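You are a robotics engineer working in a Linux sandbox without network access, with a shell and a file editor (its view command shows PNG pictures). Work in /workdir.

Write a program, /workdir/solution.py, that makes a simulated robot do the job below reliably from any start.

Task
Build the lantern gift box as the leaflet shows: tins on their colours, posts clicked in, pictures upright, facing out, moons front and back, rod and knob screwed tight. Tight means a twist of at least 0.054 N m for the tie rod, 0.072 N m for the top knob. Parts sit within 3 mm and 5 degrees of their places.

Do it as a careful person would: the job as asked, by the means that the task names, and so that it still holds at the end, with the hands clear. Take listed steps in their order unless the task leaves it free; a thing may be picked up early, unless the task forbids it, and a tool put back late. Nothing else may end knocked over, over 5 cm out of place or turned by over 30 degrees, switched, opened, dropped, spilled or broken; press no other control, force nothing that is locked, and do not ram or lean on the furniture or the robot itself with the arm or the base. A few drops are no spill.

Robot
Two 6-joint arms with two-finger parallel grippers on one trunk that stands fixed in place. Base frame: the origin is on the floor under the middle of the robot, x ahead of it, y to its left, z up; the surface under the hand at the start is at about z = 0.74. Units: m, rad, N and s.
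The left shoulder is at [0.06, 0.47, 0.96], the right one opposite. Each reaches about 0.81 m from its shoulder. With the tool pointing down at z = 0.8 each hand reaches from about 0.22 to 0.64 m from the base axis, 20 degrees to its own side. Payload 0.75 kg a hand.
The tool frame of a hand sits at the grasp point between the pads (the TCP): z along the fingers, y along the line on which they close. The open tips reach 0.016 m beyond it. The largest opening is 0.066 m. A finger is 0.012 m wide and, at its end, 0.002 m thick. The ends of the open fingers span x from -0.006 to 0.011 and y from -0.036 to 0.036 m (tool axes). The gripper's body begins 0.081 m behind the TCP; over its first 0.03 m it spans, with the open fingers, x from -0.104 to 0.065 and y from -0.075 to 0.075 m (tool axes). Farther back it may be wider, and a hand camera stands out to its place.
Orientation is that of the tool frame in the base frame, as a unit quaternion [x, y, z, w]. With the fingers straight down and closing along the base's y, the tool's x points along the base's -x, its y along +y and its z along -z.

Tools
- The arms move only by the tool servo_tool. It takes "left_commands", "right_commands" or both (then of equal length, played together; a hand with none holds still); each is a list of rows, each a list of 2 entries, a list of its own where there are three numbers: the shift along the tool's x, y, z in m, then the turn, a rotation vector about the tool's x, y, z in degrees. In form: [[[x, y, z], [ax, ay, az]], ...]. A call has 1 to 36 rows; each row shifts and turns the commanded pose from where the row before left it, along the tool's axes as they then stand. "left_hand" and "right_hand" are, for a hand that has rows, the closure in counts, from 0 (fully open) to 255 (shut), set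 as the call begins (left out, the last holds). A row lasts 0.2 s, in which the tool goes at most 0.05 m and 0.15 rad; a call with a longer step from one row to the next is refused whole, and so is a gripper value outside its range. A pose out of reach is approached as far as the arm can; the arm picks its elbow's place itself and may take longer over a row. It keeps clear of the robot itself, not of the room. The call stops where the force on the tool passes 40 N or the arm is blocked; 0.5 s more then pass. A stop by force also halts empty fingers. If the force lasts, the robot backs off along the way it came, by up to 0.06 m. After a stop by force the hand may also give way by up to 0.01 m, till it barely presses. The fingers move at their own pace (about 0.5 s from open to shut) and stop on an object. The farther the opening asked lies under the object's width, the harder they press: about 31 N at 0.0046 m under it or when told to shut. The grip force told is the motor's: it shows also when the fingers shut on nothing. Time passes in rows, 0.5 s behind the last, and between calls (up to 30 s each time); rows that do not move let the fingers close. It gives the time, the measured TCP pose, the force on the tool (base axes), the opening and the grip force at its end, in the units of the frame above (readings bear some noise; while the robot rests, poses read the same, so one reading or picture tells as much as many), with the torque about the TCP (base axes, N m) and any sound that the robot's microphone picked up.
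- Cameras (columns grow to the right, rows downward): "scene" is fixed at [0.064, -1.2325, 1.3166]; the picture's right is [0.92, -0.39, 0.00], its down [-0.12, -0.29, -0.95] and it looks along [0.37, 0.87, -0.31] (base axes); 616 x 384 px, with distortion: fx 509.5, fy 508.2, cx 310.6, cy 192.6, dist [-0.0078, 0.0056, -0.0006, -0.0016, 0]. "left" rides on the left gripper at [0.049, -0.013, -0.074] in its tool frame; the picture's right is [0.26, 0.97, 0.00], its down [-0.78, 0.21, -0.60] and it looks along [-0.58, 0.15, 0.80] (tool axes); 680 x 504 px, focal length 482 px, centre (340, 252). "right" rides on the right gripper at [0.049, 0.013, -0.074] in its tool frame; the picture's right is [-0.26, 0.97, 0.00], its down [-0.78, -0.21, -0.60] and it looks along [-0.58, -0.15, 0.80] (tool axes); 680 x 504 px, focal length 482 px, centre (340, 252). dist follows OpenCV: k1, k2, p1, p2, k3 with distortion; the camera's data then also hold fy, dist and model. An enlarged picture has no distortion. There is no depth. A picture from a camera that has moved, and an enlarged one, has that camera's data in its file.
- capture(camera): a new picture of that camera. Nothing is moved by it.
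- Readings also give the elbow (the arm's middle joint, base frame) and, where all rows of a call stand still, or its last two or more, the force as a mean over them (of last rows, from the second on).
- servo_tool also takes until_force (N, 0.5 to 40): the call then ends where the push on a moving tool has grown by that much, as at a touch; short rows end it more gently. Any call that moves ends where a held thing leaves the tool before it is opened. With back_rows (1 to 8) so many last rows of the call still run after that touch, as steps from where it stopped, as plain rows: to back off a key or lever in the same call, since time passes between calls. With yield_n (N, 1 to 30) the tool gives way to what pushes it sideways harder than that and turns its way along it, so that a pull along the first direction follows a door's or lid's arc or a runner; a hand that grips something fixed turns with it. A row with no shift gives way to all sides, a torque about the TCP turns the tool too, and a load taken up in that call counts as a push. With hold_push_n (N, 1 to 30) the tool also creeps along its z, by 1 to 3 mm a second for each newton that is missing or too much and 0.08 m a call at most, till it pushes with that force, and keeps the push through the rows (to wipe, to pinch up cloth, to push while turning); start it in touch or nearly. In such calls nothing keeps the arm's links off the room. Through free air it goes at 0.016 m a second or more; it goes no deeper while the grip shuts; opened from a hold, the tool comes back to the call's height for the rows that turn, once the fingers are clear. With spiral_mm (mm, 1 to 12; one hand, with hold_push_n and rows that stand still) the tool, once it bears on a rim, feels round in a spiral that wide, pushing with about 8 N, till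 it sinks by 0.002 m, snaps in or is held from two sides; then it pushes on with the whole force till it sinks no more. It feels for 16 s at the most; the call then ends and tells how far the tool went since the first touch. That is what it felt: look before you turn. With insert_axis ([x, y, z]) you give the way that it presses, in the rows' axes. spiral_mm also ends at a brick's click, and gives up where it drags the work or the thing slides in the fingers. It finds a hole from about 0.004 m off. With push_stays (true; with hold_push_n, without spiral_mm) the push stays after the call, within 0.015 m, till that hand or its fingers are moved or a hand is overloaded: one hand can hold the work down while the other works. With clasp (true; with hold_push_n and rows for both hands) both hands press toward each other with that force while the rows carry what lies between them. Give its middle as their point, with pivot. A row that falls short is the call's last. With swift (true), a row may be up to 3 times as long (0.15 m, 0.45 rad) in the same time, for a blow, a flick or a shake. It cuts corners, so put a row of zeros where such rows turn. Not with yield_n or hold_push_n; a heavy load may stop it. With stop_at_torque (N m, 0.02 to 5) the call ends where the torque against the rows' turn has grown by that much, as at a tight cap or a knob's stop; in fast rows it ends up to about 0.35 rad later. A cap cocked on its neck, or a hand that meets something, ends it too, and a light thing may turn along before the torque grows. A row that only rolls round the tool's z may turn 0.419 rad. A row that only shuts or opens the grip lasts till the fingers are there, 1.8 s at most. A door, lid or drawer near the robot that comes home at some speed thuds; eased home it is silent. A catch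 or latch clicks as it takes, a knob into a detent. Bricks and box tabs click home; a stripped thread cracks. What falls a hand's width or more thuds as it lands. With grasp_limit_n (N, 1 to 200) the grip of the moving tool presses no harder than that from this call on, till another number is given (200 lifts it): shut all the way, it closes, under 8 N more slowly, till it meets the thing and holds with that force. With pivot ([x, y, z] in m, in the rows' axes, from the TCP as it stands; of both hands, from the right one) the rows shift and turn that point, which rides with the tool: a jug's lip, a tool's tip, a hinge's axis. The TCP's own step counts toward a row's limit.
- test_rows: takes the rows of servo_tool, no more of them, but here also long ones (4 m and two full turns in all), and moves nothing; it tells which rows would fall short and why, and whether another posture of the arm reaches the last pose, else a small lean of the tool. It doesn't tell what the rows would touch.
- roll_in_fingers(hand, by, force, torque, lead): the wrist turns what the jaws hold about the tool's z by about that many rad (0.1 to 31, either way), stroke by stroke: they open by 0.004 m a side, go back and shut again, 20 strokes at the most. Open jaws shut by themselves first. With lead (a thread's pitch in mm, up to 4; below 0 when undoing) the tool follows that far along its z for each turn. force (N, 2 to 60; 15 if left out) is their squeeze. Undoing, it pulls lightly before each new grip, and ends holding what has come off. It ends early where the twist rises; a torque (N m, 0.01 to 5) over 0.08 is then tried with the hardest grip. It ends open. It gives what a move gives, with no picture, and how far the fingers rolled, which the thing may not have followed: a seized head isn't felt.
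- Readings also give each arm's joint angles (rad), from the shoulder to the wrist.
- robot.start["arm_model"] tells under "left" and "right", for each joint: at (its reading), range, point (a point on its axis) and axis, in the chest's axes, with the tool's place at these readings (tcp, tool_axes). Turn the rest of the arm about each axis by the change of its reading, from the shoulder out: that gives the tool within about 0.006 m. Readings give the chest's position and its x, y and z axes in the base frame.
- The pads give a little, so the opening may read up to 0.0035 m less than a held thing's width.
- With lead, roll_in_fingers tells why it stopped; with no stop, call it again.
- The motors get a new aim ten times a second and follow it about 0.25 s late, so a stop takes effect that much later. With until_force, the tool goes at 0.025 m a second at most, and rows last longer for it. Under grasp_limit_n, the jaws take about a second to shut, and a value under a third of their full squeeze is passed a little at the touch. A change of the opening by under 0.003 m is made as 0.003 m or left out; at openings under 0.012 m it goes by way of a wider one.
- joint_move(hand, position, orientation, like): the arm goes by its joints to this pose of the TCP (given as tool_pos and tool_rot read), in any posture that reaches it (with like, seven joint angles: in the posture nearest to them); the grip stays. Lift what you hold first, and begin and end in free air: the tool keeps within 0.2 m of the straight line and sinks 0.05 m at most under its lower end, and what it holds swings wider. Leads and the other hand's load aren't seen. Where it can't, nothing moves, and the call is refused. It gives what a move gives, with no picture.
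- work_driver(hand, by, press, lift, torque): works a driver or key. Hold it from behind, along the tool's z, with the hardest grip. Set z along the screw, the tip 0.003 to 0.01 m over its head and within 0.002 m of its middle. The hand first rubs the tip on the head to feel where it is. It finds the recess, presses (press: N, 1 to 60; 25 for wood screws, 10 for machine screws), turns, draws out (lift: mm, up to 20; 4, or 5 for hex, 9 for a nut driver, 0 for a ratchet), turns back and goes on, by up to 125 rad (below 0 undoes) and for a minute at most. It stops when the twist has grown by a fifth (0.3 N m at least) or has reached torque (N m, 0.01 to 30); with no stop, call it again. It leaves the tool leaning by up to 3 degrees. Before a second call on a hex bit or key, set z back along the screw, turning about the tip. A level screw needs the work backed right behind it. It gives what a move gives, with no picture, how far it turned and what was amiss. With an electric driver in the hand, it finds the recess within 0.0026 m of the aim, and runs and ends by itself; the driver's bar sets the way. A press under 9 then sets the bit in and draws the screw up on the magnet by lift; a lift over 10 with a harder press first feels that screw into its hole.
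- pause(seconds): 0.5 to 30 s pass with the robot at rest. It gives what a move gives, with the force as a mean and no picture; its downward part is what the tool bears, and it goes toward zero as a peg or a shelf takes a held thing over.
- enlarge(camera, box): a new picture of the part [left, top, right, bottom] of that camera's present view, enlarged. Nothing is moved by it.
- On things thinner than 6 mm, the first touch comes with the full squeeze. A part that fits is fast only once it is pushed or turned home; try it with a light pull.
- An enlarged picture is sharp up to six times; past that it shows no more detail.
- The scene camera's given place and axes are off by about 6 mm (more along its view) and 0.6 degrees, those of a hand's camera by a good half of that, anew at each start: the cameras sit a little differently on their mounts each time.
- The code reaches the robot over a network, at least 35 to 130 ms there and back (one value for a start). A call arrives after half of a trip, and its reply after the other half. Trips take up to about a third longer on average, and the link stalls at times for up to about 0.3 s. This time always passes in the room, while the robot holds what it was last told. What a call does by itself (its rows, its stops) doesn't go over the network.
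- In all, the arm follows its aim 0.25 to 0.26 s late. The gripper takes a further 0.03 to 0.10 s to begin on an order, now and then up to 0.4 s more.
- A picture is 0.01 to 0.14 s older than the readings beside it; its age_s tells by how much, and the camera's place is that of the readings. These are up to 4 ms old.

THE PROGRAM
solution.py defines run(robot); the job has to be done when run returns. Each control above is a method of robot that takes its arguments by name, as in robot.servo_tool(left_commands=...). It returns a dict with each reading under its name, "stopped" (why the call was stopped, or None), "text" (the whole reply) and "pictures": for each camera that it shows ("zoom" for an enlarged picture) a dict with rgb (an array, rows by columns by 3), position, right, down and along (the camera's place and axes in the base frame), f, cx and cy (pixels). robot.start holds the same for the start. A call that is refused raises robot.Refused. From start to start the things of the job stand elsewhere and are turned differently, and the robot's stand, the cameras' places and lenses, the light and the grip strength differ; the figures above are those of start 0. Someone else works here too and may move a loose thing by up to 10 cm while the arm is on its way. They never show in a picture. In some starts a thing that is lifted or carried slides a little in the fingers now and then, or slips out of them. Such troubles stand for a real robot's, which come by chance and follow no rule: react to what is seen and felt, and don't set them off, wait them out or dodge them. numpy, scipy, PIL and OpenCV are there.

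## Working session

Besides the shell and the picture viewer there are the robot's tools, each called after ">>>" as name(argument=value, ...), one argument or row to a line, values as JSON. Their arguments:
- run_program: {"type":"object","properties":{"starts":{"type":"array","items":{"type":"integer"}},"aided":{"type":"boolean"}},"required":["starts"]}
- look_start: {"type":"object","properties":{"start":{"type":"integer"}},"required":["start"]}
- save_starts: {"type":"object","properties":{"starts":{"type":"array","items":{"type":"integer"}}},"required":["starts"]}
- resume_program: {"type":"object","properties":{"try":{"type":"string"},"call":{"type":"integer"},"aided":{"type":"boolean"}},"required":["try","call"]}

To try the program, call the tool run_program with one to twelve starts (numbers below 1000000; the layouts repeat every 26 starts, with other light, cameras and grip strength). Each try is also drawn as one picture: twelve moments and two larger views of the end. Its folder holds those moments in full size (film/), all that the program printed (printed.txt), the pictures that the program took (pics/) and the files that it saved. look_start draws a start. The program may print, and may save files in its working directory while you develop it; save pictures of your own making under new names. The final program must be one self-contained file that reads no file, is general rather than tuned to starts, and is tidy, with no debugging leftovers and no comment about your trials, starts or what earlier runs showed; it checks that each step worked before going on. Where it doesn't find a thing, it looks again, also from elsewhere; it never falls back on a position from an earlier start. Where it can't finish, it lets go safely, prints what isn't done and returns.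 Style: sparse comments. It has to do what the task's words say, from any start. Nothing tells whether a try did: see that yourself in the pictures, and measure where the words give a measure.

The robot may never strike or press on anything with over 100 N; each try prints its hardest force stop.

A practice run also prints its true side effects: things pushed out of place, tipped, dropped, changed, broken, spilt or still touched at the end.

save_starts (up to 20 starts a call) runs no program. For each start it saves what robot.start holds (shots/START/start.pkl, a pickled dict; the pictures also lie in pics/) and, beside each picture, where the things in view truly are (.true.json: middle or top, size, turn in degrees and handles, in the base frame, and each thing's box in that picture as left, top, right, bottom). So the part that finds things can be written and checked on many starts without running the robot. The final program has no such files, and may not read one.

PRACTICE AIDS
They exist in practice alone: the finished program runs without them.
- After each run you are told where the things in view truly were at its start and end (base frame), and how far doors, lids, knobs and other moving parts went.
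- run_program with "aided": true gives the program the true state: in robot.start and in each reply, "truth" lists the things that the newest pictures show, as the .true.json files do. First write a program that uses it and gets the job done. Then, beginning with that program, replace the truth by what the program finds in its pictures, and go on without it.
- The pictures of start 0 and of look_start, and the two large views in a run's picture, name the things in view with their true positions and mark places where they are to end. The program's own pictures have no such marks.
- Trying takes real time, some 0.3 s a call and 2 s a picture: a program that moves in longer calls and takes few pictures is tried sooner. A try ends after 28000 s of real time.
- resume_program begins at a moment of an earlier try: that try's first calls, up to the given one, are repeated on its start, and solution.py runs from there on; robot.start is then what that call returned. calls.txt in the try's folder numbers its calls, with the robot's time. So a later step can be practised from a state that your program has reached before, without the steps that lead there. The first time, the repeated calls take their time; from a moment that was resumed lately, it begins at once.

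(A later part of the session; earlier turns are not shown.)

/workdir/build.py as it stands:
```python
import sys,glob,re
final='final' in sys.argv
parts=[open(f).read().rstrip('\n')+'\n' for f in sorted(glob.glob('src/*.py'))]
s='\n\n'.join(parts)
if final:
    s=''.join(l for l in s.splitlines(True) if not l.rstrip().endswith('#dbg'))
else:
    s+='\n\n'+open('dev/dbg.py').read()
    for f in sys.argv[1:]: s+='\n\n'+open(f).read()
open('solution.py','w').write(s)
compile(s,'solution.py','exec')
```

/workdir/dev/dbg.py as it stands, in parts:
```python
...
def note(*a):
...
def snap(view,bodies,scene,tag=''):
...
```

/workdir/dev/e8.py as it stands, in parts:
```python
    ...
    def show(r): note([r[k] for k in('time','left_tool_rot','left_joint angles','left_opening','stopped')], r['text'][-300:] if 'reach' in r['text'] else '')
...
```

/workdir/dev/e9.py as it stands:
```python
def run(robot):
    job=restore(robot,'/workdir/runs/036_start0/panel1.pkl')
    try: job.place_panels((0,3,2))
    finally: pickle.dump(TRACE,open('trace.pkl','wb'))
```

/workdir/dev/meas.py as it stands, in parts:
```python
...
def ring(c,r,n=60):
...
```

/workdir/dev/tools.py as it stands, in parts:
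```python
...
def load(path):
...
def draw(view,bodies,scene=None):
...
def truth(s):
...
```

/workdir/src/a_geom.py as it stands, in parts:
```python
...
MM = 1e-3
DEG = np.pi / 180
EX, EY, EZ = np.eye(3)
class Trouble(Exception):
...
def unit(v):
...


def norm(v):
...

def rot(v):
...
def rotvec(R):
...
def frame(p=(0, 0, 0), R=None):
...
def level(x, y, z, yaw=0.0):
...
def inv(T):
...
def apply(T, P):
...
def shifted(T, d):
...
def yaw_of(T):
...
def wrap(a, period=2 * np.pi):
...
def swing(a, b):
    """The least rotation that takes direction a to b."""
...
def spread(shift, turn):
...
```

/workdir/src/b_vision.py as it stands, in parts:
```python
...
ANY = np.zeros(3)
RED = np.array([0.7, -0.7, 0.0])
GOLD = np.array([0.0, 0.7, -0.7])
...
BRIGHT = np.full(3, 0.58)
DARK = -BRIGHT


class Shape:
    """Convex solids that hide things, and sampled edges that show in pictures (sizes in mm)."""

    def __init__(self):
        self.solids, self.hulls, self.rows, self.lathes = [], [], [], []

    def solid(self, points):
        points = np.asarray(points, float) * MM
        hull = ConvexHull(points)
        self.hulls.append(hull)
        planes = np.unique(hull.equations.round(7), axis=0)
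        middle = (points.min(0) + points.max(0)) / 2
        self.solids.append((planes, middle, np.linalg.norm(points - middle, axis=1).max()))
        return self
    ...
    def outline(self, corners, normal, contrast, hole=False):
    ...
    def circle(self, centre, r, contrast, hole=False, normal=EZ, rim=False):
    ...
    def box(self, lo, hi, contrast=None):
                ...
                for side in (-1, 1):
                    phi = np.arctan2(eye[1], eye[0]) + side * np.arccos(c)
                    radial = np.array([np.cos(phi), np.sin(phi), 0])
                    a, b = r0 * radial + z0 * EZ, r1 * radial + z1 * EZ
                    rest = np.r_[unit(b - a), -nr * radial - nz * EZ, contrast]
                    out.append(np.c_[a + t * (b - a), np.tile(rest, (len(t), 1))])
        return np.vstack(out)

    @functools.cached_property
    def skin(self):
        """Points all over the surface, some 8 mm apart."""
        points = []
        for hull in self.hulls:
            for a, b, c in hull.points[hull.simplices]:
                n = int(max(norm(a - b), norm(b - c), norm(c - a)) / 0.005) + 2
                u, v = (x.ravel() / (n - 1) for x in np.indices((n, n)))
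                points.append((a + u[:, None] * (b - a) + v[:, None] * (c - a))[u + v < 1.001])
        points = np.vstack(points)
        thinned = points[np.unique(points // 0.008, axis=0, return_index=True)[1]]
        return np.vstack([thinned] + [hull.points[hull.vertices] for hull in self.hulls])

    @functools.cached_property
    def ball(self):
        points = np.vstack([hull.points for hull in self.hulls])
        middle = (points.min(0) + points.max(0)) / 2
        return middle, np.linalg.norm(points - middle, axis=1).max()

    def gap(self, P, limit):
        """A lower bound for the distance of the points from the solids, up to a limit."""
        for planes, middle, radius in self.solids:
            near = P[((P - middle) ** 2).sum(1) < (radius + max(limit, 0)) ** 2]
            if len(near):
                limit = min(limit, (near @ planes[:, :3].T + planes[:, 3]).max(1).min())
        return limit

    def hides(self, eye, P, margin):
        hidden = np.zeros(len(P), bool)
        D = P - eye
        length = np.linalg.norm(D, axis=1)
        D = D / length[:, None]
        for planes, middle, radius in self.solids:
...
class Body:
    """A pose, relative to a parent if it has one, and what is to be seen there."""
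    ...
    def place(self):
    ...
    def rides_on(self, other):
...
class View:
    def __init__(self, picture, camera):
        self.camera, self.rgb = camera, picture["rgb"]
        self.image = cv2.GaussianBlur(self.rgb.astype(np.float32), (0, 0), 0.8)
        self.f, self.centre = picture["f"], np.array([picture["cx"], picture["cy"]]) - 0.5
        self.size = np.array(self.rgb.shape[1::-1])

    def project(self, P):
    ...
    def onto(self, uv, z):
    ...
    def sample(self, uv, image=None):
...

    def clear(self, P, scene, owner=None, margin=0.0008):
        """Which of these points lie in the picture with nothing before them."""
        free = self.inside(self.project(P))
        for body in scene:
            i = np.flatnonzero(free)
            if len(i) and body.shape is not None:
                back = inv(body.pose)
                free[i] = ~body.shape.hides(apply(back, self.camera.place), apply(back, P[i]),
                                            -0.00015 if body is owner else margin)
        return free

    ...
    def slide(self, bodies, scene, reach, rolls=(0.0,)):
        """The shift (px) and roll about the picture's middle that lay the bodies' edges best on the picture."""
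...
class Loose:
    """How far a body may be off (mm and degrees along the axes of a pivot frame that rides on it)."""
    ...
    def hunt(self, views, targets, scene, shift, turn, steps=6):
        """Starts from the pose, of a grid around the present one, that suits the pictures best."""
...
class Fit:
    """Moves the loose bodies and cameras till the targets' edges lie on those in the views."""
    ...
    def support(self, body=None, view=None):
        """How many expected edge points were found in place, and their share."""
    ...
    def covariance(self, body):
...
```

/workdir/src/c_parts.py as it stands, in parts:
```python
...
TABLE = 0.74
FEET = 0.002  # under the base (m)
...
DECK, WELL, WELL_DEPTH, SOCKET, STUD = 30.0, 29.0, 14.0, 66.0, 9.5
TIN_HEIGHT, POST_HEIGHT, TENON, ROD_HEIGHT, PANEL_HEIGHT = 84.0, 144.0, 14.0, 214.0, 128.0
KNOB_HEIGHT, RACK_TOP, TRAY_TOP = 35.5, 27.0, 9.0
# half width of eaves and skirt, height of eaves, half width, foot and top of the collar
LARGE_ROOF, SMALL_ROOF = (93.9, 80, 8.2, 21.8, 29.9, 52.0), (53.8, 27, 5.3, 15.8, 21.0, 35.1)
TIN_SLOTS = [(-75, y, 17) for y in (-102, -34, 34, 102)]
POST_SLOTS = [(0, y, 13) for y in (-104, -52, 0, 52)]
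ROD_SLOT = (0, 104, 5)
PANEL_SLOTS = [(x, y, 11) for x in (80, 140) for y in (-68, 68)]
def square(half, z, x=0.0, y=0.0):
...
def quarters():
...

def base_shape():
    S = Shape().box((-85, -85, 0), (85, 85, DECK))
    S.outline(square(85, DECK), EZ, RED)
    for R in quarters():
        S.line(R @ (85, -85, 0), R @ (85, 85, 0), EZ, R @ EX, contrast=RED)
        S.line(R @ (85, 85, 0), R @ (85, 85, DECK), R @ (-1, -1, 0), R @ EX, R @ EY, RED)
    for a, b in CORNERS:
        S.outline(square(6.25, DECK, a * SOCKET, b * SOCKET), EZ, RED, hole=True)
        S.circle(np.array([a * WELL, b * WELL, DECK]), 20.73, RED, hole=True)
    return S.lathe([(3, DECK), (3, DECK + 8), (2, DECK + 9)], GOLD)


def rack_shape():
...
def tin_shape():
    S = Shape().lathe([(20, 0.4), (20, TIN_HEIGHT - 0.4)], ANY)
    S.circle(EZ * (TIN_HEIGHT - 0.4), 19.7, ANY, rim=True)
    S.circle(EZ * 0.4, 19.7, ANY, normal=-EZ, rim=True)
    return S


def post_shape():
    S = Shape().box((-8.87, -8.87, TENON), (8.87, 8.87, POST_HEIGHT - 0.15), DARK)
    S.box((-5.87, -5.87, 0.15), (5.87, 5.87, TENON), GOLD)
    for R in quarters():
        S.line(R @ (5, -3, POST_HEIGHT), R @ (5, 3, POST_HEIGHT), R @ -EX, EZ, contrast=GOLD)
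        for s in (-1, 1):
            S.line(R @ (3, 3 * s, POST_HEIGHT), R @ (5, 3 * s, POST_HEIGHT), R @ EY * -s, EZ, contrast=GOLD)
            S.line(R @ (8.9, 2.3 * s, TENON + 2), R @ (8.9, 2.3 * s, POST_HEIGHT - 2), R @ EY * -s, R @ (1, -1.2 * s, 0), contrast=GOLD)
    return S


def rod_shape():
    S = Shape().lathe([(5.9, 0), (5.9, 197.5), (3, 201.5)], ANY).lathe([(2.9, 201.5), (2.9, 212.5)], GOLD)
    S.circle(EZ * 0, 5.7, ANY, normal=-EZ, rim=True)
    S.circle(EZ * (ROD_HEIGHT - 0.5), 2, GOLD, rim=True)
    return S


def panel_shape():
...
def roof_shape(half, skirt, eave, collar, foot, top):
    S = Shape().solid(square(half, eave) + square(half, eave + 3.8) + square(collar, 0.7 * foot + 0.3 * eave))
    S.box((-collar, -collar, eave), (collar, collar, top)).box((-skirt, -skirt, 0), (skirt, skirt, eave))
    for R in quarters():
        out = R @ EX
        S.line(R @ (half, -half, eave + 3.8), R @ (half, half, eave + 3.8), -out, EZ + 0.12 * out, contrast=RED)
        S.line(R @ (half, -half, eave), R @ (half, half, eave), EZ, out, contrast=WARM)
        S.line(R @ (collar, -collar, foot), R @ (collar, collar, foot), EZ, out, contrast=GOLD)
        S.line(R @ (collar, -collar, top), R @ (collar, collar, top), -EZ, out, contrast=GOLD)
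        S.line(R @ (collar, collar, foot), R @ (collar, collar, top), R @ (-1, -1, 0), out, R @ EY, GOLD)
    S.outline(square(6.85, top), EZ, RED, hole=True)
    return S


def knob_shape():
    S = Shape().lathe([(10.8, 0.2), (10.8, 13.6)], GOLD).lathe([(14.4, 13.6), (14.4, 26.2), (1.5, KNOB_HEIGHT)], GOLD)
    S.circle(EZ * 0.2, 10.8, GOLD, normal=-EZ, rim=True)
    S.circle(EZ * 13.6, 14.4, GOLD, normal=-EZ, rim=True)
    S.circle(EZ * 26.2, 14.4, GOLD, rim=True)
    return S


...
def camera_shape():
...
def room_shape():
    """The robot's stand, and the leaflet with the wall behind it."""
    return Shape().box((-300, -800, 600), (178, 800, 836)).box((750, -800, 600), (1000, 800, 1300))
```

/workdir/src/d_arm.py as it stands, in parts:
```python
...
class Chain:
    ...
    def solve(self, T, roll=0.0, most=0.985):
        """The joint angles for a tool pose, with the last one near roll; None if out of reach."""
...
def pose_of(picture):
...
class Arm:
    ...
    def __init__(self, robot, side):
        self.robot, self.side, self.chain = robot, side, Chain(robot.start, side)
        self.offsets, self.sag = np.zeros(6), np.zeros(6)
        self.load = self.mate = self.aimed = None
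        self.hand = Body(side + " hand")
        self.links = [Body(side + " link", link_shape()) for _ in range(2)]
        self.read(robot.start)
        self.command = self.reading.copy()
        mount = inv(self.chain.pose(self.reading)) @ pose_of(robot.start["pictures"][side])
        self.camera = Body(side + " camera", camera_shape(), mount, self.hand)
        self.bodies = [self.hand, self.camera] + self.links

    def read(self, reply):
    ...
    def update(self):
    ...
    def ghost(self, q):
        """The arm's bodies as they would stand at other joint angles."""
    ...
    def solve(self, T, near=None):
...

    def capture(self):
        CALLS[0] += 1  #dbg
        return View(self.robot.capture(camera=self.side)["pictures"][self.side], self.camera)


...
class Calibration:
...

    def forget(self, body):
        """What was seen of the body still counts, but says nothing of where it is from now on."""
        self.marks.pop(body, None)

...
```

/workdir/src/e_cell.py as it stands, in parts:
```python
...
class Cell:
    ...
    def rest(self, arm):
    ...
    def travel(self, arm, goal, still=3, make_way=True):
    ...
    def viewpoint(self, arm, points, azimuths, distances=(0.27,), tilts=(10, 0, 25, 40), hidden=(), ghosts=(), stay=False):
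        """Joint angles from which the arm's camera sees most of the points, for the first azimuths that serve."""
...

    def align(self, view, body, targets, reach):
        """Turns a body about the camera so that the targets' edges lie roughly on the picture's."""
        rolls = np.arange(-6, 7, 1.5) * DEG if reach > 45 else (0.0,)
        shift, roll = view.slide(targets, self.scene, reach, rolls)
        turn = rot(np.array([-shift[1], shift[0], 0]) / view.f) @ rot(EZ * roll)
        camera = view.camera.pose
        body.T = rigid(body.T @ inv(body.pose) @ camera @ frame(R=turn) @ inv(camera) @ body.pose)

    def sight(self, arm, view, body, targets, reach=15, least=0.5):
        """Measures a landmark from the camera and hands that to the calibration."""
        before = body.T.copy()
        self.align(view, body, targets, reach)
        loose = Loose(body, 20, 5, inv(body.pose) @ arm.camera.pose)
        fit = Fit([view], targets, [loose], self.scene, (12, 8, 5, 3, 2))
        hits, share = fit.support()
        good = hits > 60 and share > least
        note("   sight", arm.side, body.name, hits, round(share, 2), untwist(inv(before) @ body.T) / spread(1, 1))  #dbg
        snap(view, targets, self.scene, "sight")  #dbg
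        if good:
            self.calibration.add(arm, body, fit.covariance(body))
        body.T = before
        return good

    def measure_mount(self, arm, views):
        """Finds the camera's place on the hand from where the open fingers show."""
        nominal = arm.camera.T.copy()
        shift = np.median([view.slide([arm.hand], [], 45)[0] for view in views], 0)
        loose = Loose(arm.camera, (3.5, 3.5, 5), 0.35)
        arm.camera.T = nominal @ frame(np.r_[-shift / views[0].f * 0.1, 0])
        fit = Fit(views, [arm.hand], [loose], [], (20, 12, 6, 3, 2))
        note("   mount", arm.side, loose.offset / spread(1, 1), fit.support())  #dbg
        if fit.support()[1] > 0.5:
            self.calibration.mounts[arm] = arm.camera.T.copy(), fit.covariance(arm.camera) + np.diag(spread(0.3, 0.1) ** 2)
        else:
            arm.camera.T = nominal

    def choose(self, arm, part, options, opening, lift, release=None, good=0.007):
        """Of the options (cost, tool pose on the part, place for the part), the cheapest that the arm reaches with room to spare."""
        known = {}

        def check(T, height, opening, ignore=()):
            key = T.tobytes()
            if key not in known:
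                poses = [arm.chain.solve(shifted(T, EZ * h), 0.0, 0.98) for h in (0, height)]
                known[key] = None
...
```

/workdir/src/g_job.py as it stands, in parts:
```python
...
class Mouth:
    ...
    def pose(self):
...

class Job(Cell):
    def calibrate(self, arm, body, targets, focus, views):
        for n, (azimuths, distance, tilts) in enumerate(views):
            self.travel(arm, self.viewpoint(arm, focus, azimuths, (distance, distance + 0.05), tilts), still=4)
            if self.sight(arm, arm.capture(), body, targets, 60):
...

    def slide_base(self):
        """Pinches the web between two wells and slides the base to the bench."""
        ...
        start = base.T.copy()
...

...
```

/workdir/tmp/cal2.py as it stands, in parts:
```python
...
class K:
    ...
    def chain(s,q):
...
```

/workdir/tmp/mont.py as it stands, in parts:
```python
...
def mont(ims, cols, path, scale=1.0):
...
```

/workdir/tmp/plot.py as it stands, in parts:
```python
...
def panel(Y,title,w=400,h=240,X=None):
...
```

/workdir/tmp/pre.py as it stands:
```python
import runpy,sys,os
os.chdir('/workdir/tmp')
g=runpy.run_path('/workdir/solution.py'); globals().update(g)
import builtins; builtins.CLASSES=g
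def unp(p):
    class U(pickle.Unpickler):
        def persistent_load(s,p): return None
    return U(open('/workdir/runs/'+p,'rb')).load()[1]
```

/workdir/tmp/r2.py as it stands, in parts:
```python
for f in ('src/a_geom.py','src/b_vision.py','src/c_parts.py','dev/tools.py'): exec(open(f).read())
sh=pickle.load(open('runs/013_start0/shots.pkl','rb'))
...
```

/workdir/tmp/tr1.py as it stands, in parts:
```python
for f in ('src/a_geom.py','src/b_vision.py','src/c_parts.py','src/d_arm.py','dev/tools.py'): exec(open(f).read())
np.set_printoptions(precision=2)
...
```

```bash
cd /workdir && python - <<'E'
def sub(f,a,b,n=1):
    s=open(f).read(); assert s.count(a)>=1,(f,a); open(f,'w').write(s.replace(a,b,n))
V='src/b_vision.py'; P='src/c_parts.py'
sub(V,'''DARK = -BRIGHT
''','''DARK = -BRIGHT
# Colours by hue, its tolerance and the least saturation.
HUES = {"red": (0, 11, 0.42), "orange": (22, 10, 0.45), "gold": (44, 13, 0.42), "green": (130, 25, 0.3),
        "purple": (275, 30, 0.22), "blue": (219, 18, 0.42)}
''')
sub(V,'''"""Convex solids that hide things, and sampled edges that show in pictures (sizes in mm)."""

    def __init__(self):
        self.solids, self.hulls, self.rows, self.lathes = [], [], [], []
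''','''"""Convex solids that hide things, and the edges and colours that show in pictures (sizes in mm)."""

    def __init__(self):
        self.solids, self.hulls, self.rows, self.lathes, self.marks = [], [], [], [], []

    def mark(self, colour, points, weight=1.0):
        """Points that show a colour or, with a negative weight, don't."""
        self.marks.append((colour, np.array(points, float) * MM, weight))
        return self
''')
sub(V,'''    def __init__(self, picture, camera):
        self.camera, self.rgb = camera, picture["rgb"]
''','''    def __init__(self, picture, camera, blockers=()):
        self.camera, self.rgb, self.blockers = camera, picture["rgb"], blockers
''')
sub(V,'''        for body in scene:
            i = np.flatnonzero(free)''','''        for body in [*self.blockers, *scene]:
            i = np.flatnonzero(free)''')
sub(V,'''    def clear(self, P''','''    @functools.cached_property
    def tints(self):
        hue, saturation, value = cv2.cvtColor(self.image / 255, cv2.COLOR_RGB2HSV).transpose(2, 0, 1)
        tints = {name: (np.abs(wrap(hue - h, 360)) < within) & (saturation > least) & (value > 0.12)
                 for name, (h, within, least) in HUES.items()}
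        tints.update(dark=value < 0.26, vivid=tints["orange"] | tints["green"] | tints["purple"])
        return {name: tint.astype(np.float32) for name, tint in tints.items()}

    def shows(self, colour, P):
        return self.sample(self.project(P)[None], self.tints[colour])[0]

    def scan(self, marks, scene, stances, places, height):
        """How well colour marks agree with the picture for each stance moved to each place; what is hidden doesn't count."""
        rows, columns = np.mgrid[4:self.size[1]:8, 4:self.size[0]:8]
        free = self.clear(self.onto(np.c_[columns.ravel(), rows.ravel()], height), scene, margin=0.002)
        free = cv2.resize(free.reshape(rows.shape).astype(np.float32), tuple(self.size))
        free[[0, -1]] = free[:, [0, -1]] = 0
        score = np.zeros((len(stances), len(places)))
        for colour, P, weight in marks:
            vote = weight * free * cv2.GaussianBlur(2 * self.tints[colour] - 1, (0, 0), 2.5)
            for k, T in enumerate(stances):
                score[k] += self.sample(self.project(apply(T, P) + places[:, None]), vote).sum(1)
        return score / sum(abs(weight) * len(P) for _, P, weight in marks)

    def clear(self, P''')
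sub(P,'''def base_shape():
    S = Shape().box((-85, -85, 0), (85, 85, DECK))
''','''def ring(half, z, n=4):
    return [R @ (half, t, z) for R in quarters() for t in np.linspace(-half, half, n, endpoint=False)]


def column(z0, z1, n):
    return [(0, 0, z) for z in np.linspace(z0, z1, n)]


def base_shape():
    S = Shape().box((-85, -85, 0), (85, 85, DECK))
    S.mark("red", ring(78, DECK) + ring(55, DECK, 2)).mark("red", ring(100, DECK / 2), -1)
    S.mark("red", square(WELL, DECK - WELL_DEPTH), -4)
''')
sub(P,'''(20, TIN_HEIGHT - 0.4)], ANY)
''','''(20, TIN_HEIGHT - 0.4)], ANY).mark("vivid", square(9, TIN_HEIGHT) + column(40, 60, 2))
''')
sub(P,'''    S.box((-5.87, -5.87, 0.15), (5.87, 5.87, TENON), GOLD)
''','''    S.box((-5.87, -5.87, 0.15), (5.87, 5.87, TENON), GOLD).mark("dark", column(50, 130, 6))
''')
sub(P,'''    S.circle(EZ * (ROD_HEIGHT - 0.5), 2, GOLD, rim=True)
    return S
''','''    S.circle(EZ * (ROD_HEIGHT - 0.5), 2, GOLD, rim=True)
    return S.mark("gold", column(50, 190, 8))
''')
sub(P,'''    S.outline(square(6.85, top), EZ, RED, hole=True)
    return S
''','''    S.outline(square(6.85, top), EZ, RED, hole=True)
    return S.mark("red", ring(half - 7, eave + 4) + ring(collar + 14, foot - 8, 2)).mark("red", ring(half + 9, eave), -1)
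''')
sub(P,'''    S.circle(EZ * 26.2, 14.4, GOLD, rim=True)
    return S
''','''    S.circle(EZ * 26.2, 14.4, GOLD, rim=True)
    return S.mark("gold", column(3, 30, 4) + square(6, 20)).mark("gold", ring(24, 17, 2) + column(-20, 54, 2), -0.6)
''')
sub(P,'''    """The robot's stand, and the leaflet with the wall behind it."""
    return Shape().box((-300, -800, 600), (178, 800, 836)).box((750, -800, 600), (1000, 800, 1300))''',
'''    """The robot's stand, the leaflet with the wall behind it, and the end of the table that others use."""
    S = Shape().box((-300, -800, 600), (178, 800, 836)).box((750, -800, 600), (1000, 800, 1300))
    return S.box((280, 520, 600), (750, 900, 900))''')
sub('src/d_arm.py','''    def capture(self):
        CALLS[0] += 1  #dbg
        return View(self.robot.capture(camera=self.side)["pictures"][self.side], self.camera)
''','''    def capture(self, keep=False):
        """A view that rides on the hand or, to be kept, stays where it was taken."""
        CALLS[0] += 1  #dbg
        picture = self.robot.capture(camera=self.side)["pictures"][self.side]
        hand, camera = self.ghost(self.q)[:2]
        return View(picture, camera, [hand]) if keep else View(picture, self.camera)
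''')
sub('src/e_cell.py','''    def align(self''','''    def candidates(self, views, body, scene, stances, region, step, count=3):
        """The poses within a region where the pictures' colours suit the body, and what stands in it, best."""
        parts = [part for part in self.things if part.rides_on(body) and part is not body] + [body]
        marks = [(colour, apply(inv(body.pose) @ part.pose, P), weight) for part in parts for colour, P, weight in part.shape.marks]
        (x0, x1), (y0, y1) = region
        places = np.array(list(itertools.product(np.arange(x0, x1, step), np.arange(y0, y1, step), [0.0])))
        others = [other for other in scene if other not in parts]
        score = sum(view.scan(marks, others, stances, places, TABLE + 0.03) for view in views) / len(views)
        for _ in range(count):
            k, i = np.unravel_index(score.argmax(), score.shape)
            note("   candidate", body.name, round(score[k, i], 2), places[i] + stances[k][:3, 3], round(yaw_of(stances[k]) / DEG))  #dbg
            if score[k, i] < 0.15:
                return
            yield shifted(stances[k], places[i])
            score[:, np.linalg.norm(places - places[i], axis=1) < 3 * step] = -1

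    def align(self''')
E
python build.py && cat > tmp/det.py <<'E'
exec(open('/workdir/tmp/pre.py').read()); exec(open('/workdir/dev/tools.py').read())
import time
class Rb: pass
ims=[]
for s in range(26):
    rb=Rb(); rb.start=pickle.load(open(f'/workdir/shots/{s}/start.pkl','rb')); job=Job(rb); T={t['name']:t for t in truth(s)}
    job.base=Body('base',base_shape()); R=job.right; v=View(rb.start['pictures']['right'],R.camera); job.measure_mount(R,[v])
    out=[s]; t0=time.time()
    yaws=np.arange(0,90,5)*DEG
    for name,b,z,reg in (('lantern base',job.base,.742,((.38,.7),(-.25,.12))),('large roof',Body('roof',roof_shape(*LARGE_ROOF)),.749,((.36,.72),(-.55,-.1))),('small roof',Body('roof',roof_shape(*SMALL_ROOF)),.749,((.3,.72),(-.55,-.05)))):
        c=list(job.candidates([v],b,job.scene,[level(0,0,z,y) for y in yaws],reg,.006))
        if c:
            b.T=c[0]; job.things.append(b); out.append(((b.place[:2]-T[name]['centre'][:2])/MM).round().tolist()+[round(wrap(yaw_of(b.T)/DEG-T[name]['yaw'],90))])
        else: out.append(None)
    ims.append(draw(v,job.things,job.scene))
    rack=Body('rack',rack_shape()); job.things+=[rack]+[Body('tin',tin_shape(),frame(np.array(p)*MM),rack) for p in TIN_SLOTS]+[Body('post',post_shape(),frame(np.array(p)*MM),rack) for p in POST_SLOTS]+[Body('rod',rod_shape(),frame(np.array(ROD_SLOT)*MM),rack)]
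    L=job.left; v=View(rb.start['pictures']['left'],L.camera); job.measure_mount(L,[v])
    c=list(job.candidates([v],rack,job.scene,[level(0,0,.74,y*DEG) for y in range(-21,22,3)],((.42,.66),(.05,.38)),.006))
    if c:
        rack.T=c[0]; out.append(((apply(rack.T,np.array(ROD_SLOT)*MM)[:2]-T['tie rod']['centre'][:2])/MM).round().tolist())
    print(*out,round(time.time()-t0,1))
mont(ims[:12],4,'/workdir/tmp/m.png',.5)
E
python tmp/det.py; grep mount tmp/log.txt | sed -E 's/.*(\([0-9]+, [0-9]\.[0-9]{0,2}).*/\1/' | tr '\n' ' '
```

```text
0 [6.0, 7.0, 2] [13.0, 7.0, 1] [10.0, 3.0, 3] [-6.0, 12.0] 1.2
1 [-26.0, 0.0, -1] [-60.0, 8.0, 1] [-22.0, 2.0, 2] [-3.0, 3.0] 1.3
2 [16.0, -41.0, -5] [8.0, -59.0, -5] [26.0, 159.0, -1] [1.0, -3.0] 1.2
3 [19.0, -204.0, -3] [12.0, 2.0, -6] [3.0, 18.0, -1] [11.0, -10.0] 1.3
4 [-2.0, -23.0, -1] [-8.0, -27.0, 1] [-6.0, -14.0, -1] [17.0, -16.0] 1.3
5 [-12.0, 5.0, 7] [-5.0, 3.0, -1] [-2.0, -1.0, 4] 1.3
6 [31.0, -15.0, -3] [20.0, -31.0, -5] [18.0, -14.0, -2] [15.0, 11.0] 1.2
7 [4.0, -9.0, 3] [-66.0, 241.0, -6] [-1.0, -18.0, -1] 1.4
8 [95.0, -109.0, 6] [22.0, 10.0, 0] [8.0, 12.0, 0] [-14.0, 6.0] 1.4
9 [8.0, -9.0, 1] [5.0, -16.0, 1] [-2.0, -6.0, -3] [7.0, -13.0] 1.4
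10 [-33.0, -16.0, -3] [-70.0, -11.0, 0] [-32.0, -10.0, -1] 1.3
11 [40.0, -18.0, -2] [35.0, 207.0, -6] [10.0, -4.0, -4] 1.4
12 [26.0, -5.0, 2] [-77.0, 289.0, -9] [48.0, 162.0, -19] 1.3
13 [14.0, 2.0, 4] [29.0, -2.0, 0] [54.0, 179.0, 19] 1.4
14 [-12.0, 10.0, 2] [-35.0, 2.0, -5] [-19.0, 6.0, -5] 1.4
15 [-11.0, 6.0, -2] [-17.0, 6.0, 0] [-9.0, 1.0, -1] [1.0, 19.0] 1.3
16 [-6.0, 15.0, -1] [-20.0, 17.0, -2] [63.0, 169.0, 23] 1.2
17 [21.0, -11.0, 3] [26.0, -17.0, -5] [14.0, -8.0, 3] [-5.0, 7.0] 1.3
18 [-11.0, -24.0, -4] [-22.0, -23.0, -5] [-11.0, -18.0, 0] [-8.0, 0.0] 1.1
19 [-48.0, -139.0, -7] [-10.0, 7.0, 0] [-14.0, 1.0, 0] [-1.0, 0.0] 1.2
20 [8.0, 5.0, 2] [8.0, -3.0, 0] [10.0, 153.0, 20] [4.0, 14.0] 1.3
21 [8.0, -9.0, -5] [-10.0, -17.0, -5] [82.0, 152.0, 44] [2.0, -3.0] 1.4
22 [36.0, 7.0, -2] [26.0, -12.0, -3] [139.0, 212.0, 2] [3.0, 2.0] 1.4
23 [11.0, -14.0, -3] [-10.0, -19.0, -5] [-8.0, -1.0, -5] 1.4
24 [0.0, -13.0, 4] [15.0, -12.0, 5] [6.0, -10.0, 1] 1.3
25 [-25.0, 10.0, -2] [-40.0, 245.0, -15] [128.0, 201.0, -30] [11.0, 9.0] 1.1
(162, 1.0 (166, 0.99 (174, 0.97 (163, 0.99 (162, 0.99 (157, 0.91 (173, 0.95 (91, 0.54 (157, 0.96 (159, 0.97 (160, 0.96 (166, 0.98 (161, 0.98 (160, 0.96 (158, 0.92 (160, 0.96 (157, 0.98 (164, 0.98 (152, 0.92 (162, 0.95 (162, 0.98 (156, 0.96 (170, 1.0 (161, 0.96 (171, 0.99 (159, 0.98 (145, 0.92 (174, 0.98 (161, 0.97 (163, 0.98 (158, 0.98 (161, 0.96 (167, 0.99 (163, 0.98 (166, 0.97 (140, 0.86 (156, 0.94 (169, 0.97 (151, 0.96 (166, 0.99 (158, 0.92 (163, 0.98 (153, 0.99 (153, 0.99 (166, 0.97 (168, 0.96 (154, 0.98 (161, 0.99 (160, 0.95 (173, 0.99 (166, 1.0 (131, 0.84 
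```

```bash
cd /workdir && python - <<'E'
def sub(f,a,b,n=1):
    s=open(f).read(); assert s.count(a)>=1,(f,a); open(f,'w').write(s.replace(a,b,n))
sub('src/c_parts.py','''    S.mark("red", square(WELL, DECK - WELL_DEPTH), -4)
''','''    S.mark("red", square(WELL, DECK - WELL_DEPTH), -3).mark("vivid", square(WELL, DECK - WELL_DEPTH), 6)
''')
s=open('src/e_cell.py').read()
i=s.index('    def measure_mount'); j=s.index('    def choose')
s=s[:i]+'''    def measure_mount(self, arm, views):
        """Finds the camera's place on the hand from where the open fingers show."""
        before, arm.camera.T = arm.camera.T, arm.mount
        shift = np.median([view.slide([arm.hand], [], 45)[0] for view in views], 0)
        loose = Loose(arm.camera, (3.5, 3.5, 5), 0.35)
        arm.camera.T = arm.mount @ frame(np.r_[-shift / views[0].f * 0.1, 0])
        fit = Fit(views, [arm.hand], [loose], [], (20, 12, 6, 3, 2))
        note("   mount", arm.side, loose.offset / spread(1, 1), fit.support())  #dbg
        if fit.support()[1] > 0.7:
            self.calibration.mounts[arm] = arm.camera.T.copy(), fit.covariance(arm.camera) + np.diag(spread(0.3, 0.1) ** 2)
        else:
            arm.camera.T = before

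    def look(self, arm, points, azimuths, distances, tilts=(10, 0, 25, 40), hidden=(), keep=False):
        self.travel(arm, self.viewpoint(arm, points, azimuths, distances, tilts, hidden), still=4)
        return arm.capture(keep)

'''+s[j:]
open('src/e_cell.py','w').write(s)
sub('src/d_arm.py','''        mount = inv(self.chain.pose(self.reading)) @ pose_of(robot.start["pictures"][side])
        self.camera = Body(side + " camera", camera_shape(), mount, self.hand)''','''        self.mount = inv(self.chain.pose(self.reading)) @ pose_of(robot.start["pictures"][side])
        self.camera = Body(side + " camera", camera_shape(), self.mount, self.hand)''')
open('src/f_find.py','w').write('''# ---------------------------------------------------------------- finding the kit

RACK_REGION = ((0.42, 0.66), (0.05, 0.38))
BASE_REGION = ((0.38, 0.70), (-0.22, 0.10))
TRAY_REGION = ((0.26, 0.72), (-0.60, -0.08))
COLOURS = ("orange", "green", "purple", "white")


def middle_of(region, height=0.03):
    return np.r_[np.mean(region, 1), TABLE + height]


class Kit(Cell):
    """Knows the parts, and finds them on the table."""

    def __init__(self, robot):
        super().__init__(robot)

        def stock(name, shape, slots):
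            return [Body(name, shape, frame(np.array(slot) * MM), self.rack) for slot in slots]
        self.base, self.rack = Body("base", base_shape()), Body("rack", rack_shape())
        self.tins, self.posts = stock("tin", tin_shape(), TIN_SLOTS), stock("post", post_shape(), POST_SLOTS)
        self.panels, (self.rod,) = stock("panel", panel_shape(), PANEL_SLOTS), stock("rod", rod_shape(), [ROD_SLOT])
        self.roofs = [Body("large roof", roof_shape(*LARGE_ROOF)), Body("small roof", roof_shape(*SMALL_ROOF))]
        self.knob = Body("knob", knob_shape())

    def discover(self, arm, body, targets, stances, region, azimuths, hidden=()):
        """The first sight of a landmark, which needs no calibrated arm."""
        for azimuth in azimuths:
            view = self.look(arm, middle_of(region, 0.05), (azimuth, azimuth + 15, azimuth - 15), (0.42, 0.37), (0, 10, 20), hidden)
            if not self.calibration.knows(arm):
                self.measure_mount(arm, [view])
            for body.T in self.candidates([view], body, [b for b in self.scene if b not in hidden], stances, region, 0.006):
                if self.sight(arm, view, body, targets, 46, 0.55, hidden):
                    self.calibration.solve()
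                    return view
        raise Trouble(f"the {body.name} is nowhere to be seen")

    def calibrate(self, arm, body, targets, focus, looks, least):
        """Sights a landmark from several sides; returns the views in which it was found."""
        views = []
        for azimuths, distance, tilts in looks:
            view = self.look(arm, apply(body.T, focus), azimuths, (distance, distance + 0.05), tilts)
            if self.sight(arm, view, body, targets, 46):
                self.calibration.solve()
                views.append(view)
        if len(views) < least:
            raise Trouble(f"the {body.name} isn't clearly seen")
        return views

    def survey_rack(self):
        arm, rack = self.left, self.rack
        unknown = Body("unknown", Shape().box((380, 0, 740), (750, 520, 970)))
        targets = [rack, self.rod] + self.tins + self.posts + self.panels[:2]
        rack.T = level(*middle_of(RACK_REGION, 0))
        self.things += [unknown] + targets + self.panels[2:]
        self.rest(self.right)
        stances = [level(0, 0, TABLE, yaw * DEG) for yaw in range(-21, 22, 3)]
        views = [self.discover(arm, rack, targets, stances, RACK_REGION, (-25, -50, 0, -70), [unknown])]
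        self.things.remove(unknown)
        looks = [((-85, -70), 0.33, (10,)), ((-40,), 0.3, (30, 20)), ((15, 0), 0.36, (25, 10)), ((-25,), 0.33, (0,))]
        views += self.calibrate(arm, rack, targets, (-0.02, 0, 0.08), looks, 3)
        self.measure_mount(arm, views)
        self.calibration.solve()
        tops = [apply(tin.pose, np.array(square(8, TIN_HEIGHT)) * MM) for tin in self.tins]
        self.tins = [self.tins[i] for i in self.sort_colours(arm, tops, (-25, -50, 0))]
        face = np.array([(-1.6, y, z) for y in (-45, -35, 35, 45) for z in (70, 90, 105, 115)]) * MM
        blue = self.tally(arm, ["blue"], [apply(panel.pose, face) for panel in self.panels], (0, -20, 20))[0]
        self.moons = [self.panels[i] for i in np.argsort(blue)[2:]]
        if np.diff(np.sort(blue))[1] < 0.25:
            raise Trouble("the panels can't be told apart")

    def survey_base(self):
        arm, base = self.right, self.base
        base.T = level(*middle_of(BASE_REGION, FEET))
        self.things.append(base)
        self.rest(self.left)
        views = [self.find_base()]
        looks = [((100, 85), 0.3, (10, 20)), ((-5, 10), 0.3, (20, 10)), ((50,), 0.24, (35, 25)), ((45,), 0.28, (0, 10))]
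        views += self.calibrate(arm, base, [base], EZ * DECK * MM, looks, 3)
        self.measure_mount(arm, views)
        self.calibration.solve()
        self.orient_base()

    def find_base(self):
        self.calibration.forget(self.base)
        stances = [level(0, 0, TABLE + FEET, yaw * DEG) for yaw in range(0, 90, 5)]
        return self.discover(self.right, self.base, [self.base], stances, BASE_REGION, (45, 70, 20, 90))

    def orient_base(self):
        """Finds each colour's well. The front, with the label, is the side of the orange and the green one."""
        wells = np.array(square(WELL, DECK - WELL_DEPTH)) * MM
        floors = [apply(self.base.pose, well + np.array(square(5, 0)) * MM) for well in wells]
        self.wells = wells[self.sort_colours(self.right, floors, (45, 70, 20))]
        self.front = unit((self.wells[0] + self.wells[1]) * [1, 1, 0])
        if norm(self.front) < 0.5:
            raise Trouble("the wells aren't coloured as in the leaflet")

    def tally(self, arm, colours, patches, azimuths):
        """The share of each colour in each patch of points, from as many views as it takes to see them all."""
        shares, counts = np.zeros((len(colours), len(patches))), np.zeros(len(patches))
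        for n, azimuth in enumerate((None,) + azimuths):
            view = self.look(arm, np.vstack(patches), (azimuth,), (0.3, 0.35, 0.26)) if n else arm.capture()
            for i, P in enumerate(patches):
                P = P[view.clear(P, self.scene, margin=0.0)]
                if len(P):
                    counts[i] += len(P)
                    shares[:, i] += [view.shows(colour, P).sum() for colour in colours]
            if counts.min() >= 3:
                note("   tally", colours, (shares / counts).round(2).tolist(), counts)  #dbg
                return shares / counts
        raise Trouble("some colours can't be seen")

    def sort_colours(self, arm, patches, azimuths):
        """Which of four patches has each of the tins' colours."""
        shares = self.tally(arm, COLOURS[:3], patches, azimuths)
        order = max(itertools.permutations(range(4)), key=lambda order: shares[range(3), order[:3]].sum())
        if shares[range(3), order[:3]].min() < 0.3:
            raise Trouble("the colours can't be told apart")
        return list(order)

    def match(self, views, body, start, loose, reaches=(12, 8, 5, 3, 2)):
        """Fits a thing to kept views from a first guess; gives its edge points found, their share, and its pose."""
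        body.T = start
        scene = [other for other in self.scene if other not in self.right.bodies]
        return *Fit(views, [body], [loose(body)], scene, reaches).support(), body.T

    def tray_views(self):
        """Ever more views of the table on the right, to begin with two."""
        views = []
        for azimuth, point in ((20, (0.54, -0.28)), (-10, (0.5, -0.36)), (50, (0.46, -0.22)), (-30, (0.42, -0.46)), (10, (0.56, -0.46)), (60, (0.34, -0.3))):
            views.append(self.look(self.right, (*point, TABLE), (azimuth, azimuth + 15, azimuth - 15), (0.42, 0.36), keep=True))
            if len(views) > 1:
                yield views

    def find_roofs(self, roofs):
        self.things = [body for body in self.things if body not in roofs]
        stances = [level(0, 0, TABLE + TRAY_TOP * MM, yaw * DEG) for yaw in range(0, 90, 5)]
        for views in self.tray_views():
            for roof in [roof for roof in roofs if roof not in self.things]:
                scene, roof.parent = [roof, self.room] + self.things, None
                for roof.T in self.candidates(views, roof, scene, stances, TRAY_REGION, 0.006):
                    Loose(roof, 1, 1).hunt(views, [roof], scene, (15, 15, 0), (0, 0, 9))
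                    fit = Fit(views, [roof], [Loose(roof, (4, 4, 6), (1, 1, 3))], scene, (12, 8, 5, 3, 2))
                    note("   roof", roof.name, fit.support(), roof.place, yaw_of(roof.T) / DEG, rotvec(roof.T)[:2] / DEG)  #dbg
                    for view in views: snap(view, [roof], scene, "roof")  #dbg
                    if fit.support()[0] > 100 and fit.support()[1] > 0.55:
                        self.things.append(roof)
                        break
            if all(roof in self.things for roof in roofs):
                return
        raise Trouble("a roof is nowhere to be seen")

    def find_knob(self):
        knob, stances = self.knob, self.knob_stances(60)
        self.things = [body for body in self.things if body is not knob]
        knob.parent = None
        for views in self.tray_views():
            for T in self.candidates(views, knob, [self.room] + self.things, stances, TRAY_REGION, 0.005, 2):
                if self.study_knob(apply(T, KNOB_MIDDLE)):
                    return
        raise Trouble("the knob is nowhere to be seen")

    @staticmethod
    def knob_stances(step):
        lying = [rot(EZ * yaw * DEG) @ rot(EY * np.pi / 2) for yaw in range(0, 360, step)]
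        return [frame(EZ * (TABLE + 0.02) - R @ KNOB_MIDDLE, R) for R in [np.eye(3)] + lying]

    def study_knob(self, point):
        """Finds out from close by whether the knob stands or lies there, and how."""
        arm, knob = self.right, self.knob
        heading = yaw_of(frame(R=swing(EX, (point - arm.chain.shoulder) * [1, 1, 0]))) / DEG
        views = [self.look(arm, point, heading + side * np.array([35, 20, 50]), (0.2, 0.24), (10, 20, 0), keep=True) for side in (-1, 1)]
        fits, scene = [], [knob, self.room] + self.things
        region = [(x - 0.015, x + 0.015) for x in point[:2]]
        for T in self.candidates(views, knob, scene, self.knob_stances(60), region, 0.002, 1):
            for stance in self.knob_stances(30):
                knob.T = shifted(stance, apply(T, KNOB_MIDDLE) * [1, 1, 0])
                fit = Fit(views, [knob], [Loose(knob, 6, (15, 15, 0.01), frame(KNOB_MIDDLE))], scene, (16, 12, 8, 5, 3, 2))
                fits.append((*fit.support(), knob.T))
        hits, share, knob.T = max(fits, key=lambda fit: fit[0] * fit[1], default=(0, 0, knob.T))
        note("   knob", hits, share, apply(knob.T, KNOB_MIDDLE), knob.T[:3, 2], sorted(f[0] for f in fits)[::-1])  #dbg
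        for view in views: snap(view, [knob], scene, "knob")  #dbg
        if hits > 40 and share > 0.5:
            self.things = [body for body in self.things if body is not knob] + [knob]
            return True
        return False
''')
s=open('src/f_find.py').read()
i=s.index('    def match('); j=s.index('    def tray_views')
open('src/f_find.py','w').write(s[:i]+s[j:])
sub('src/c_parts.py','''KNOB_HEIGHT, RACK_TOP, TRAY_TOP = 35.5, 27.0, 9.0
''','''KNOB_HEIGHT, RACK_TOP, TRAY_TOP = 35.5, 27.0, 9.0
KNOB_MIDDLE = EZ * 0.02  # of its head (m)
''')
sub('src/d_arm.py','''    def forget(self, body):''','''    def knows(self, arm):
        return any(sighting[0] is arm for sighting in self.sightings)

    def forget(self, body):''')
sub('src/e_cell.py','def align(self, view, body, targets, reach):','def align(self, view, body, targets, scene, reach):')
sub('src/e_cell.py','view.slide(targets, self.scene, reach, rolls)','view.slide(targets, scene, reach, rolls)')
sub('src/e_cell.py','reach=15, least=0.5):','reach=15, least=0.5, hidden=()):')
sub('src/e_cell.py','''        before = body.T.copy()
        self.align(view, body, targets, reach)''','''        before, scene = body.T.copy(), [other for other in self.scene if other not in hidden]
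        self.align(view, body, targets, scene, reach)''')
sub('src/e_cell.py','fit = Fit([view], targets, [loose], self.scene, (12, 8, 5, 3, 2))','fit = Fit([view], targets, [loose], scene, (12, 8, 5, 3, 2))')
sub('src/e_cell.py','snap(view, targets, self.scene, "sight")','snap(view, targets, scene, "sight")')
sub('src/g_job.py','class Job(Cell):','class Job(Kit):')
s=open('src/g_job.py').read()
i=s.index('    def calibrate('); j=s.index('    def slide_base')
open('src/g_job.py','w').write(s[:i]+s[j:])
open('dev/e10.py','w').write('''def run(robot):
    job=Job(robot)
    job.survey_rack(); job.survey_base(); job.find_roofs(job.roofs); job.find_knob()
    note('RESULT',job.base.place,yaw_of(job.base.T)/DEG,'front',job.base.pose[:3,:3]@job.front,[t.place.round(3).tolist() for t in job.tins],[p.place.round(3).tolist() for p in job.moons],job.left.offsets/DEG,job.right.offsets/DEG,job.calibration.misses)
''')
E
sed -i 's/hidden=(), keep=False):\n        self.travel/X/' src/e_cell.py; grep -n "hidden" src/e_cell.py | head -20; python build.py dev/aided.py dev/e10.py
```

```text
106:    def viewpoint(self, arm, points, azimuths, distances=(0.27,), tilts=(10, 0, 25, 40), hidden=(), ghosts=(), stay=False):
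111:        blockers = [b for b in [hand, self.room, *self.things, *arm.mate.bodies] if b not in hidden and b is not arm.load]
154:    def sight(self, arm, view, body, targets, reach=15, least=0.5, hidden=()):
156:        before, scene = body.T.copy(), [other for other in self.scene if other not in hidden]
182:    def look(self, arm, points, azimuths, distances, tilts=(10, 0, 25, 40), hidden=(), keep=False):
183:        self.travel(arm, self.viewpoint(arm, points, azimuths, distances, tilts, hidden), still=4)
```

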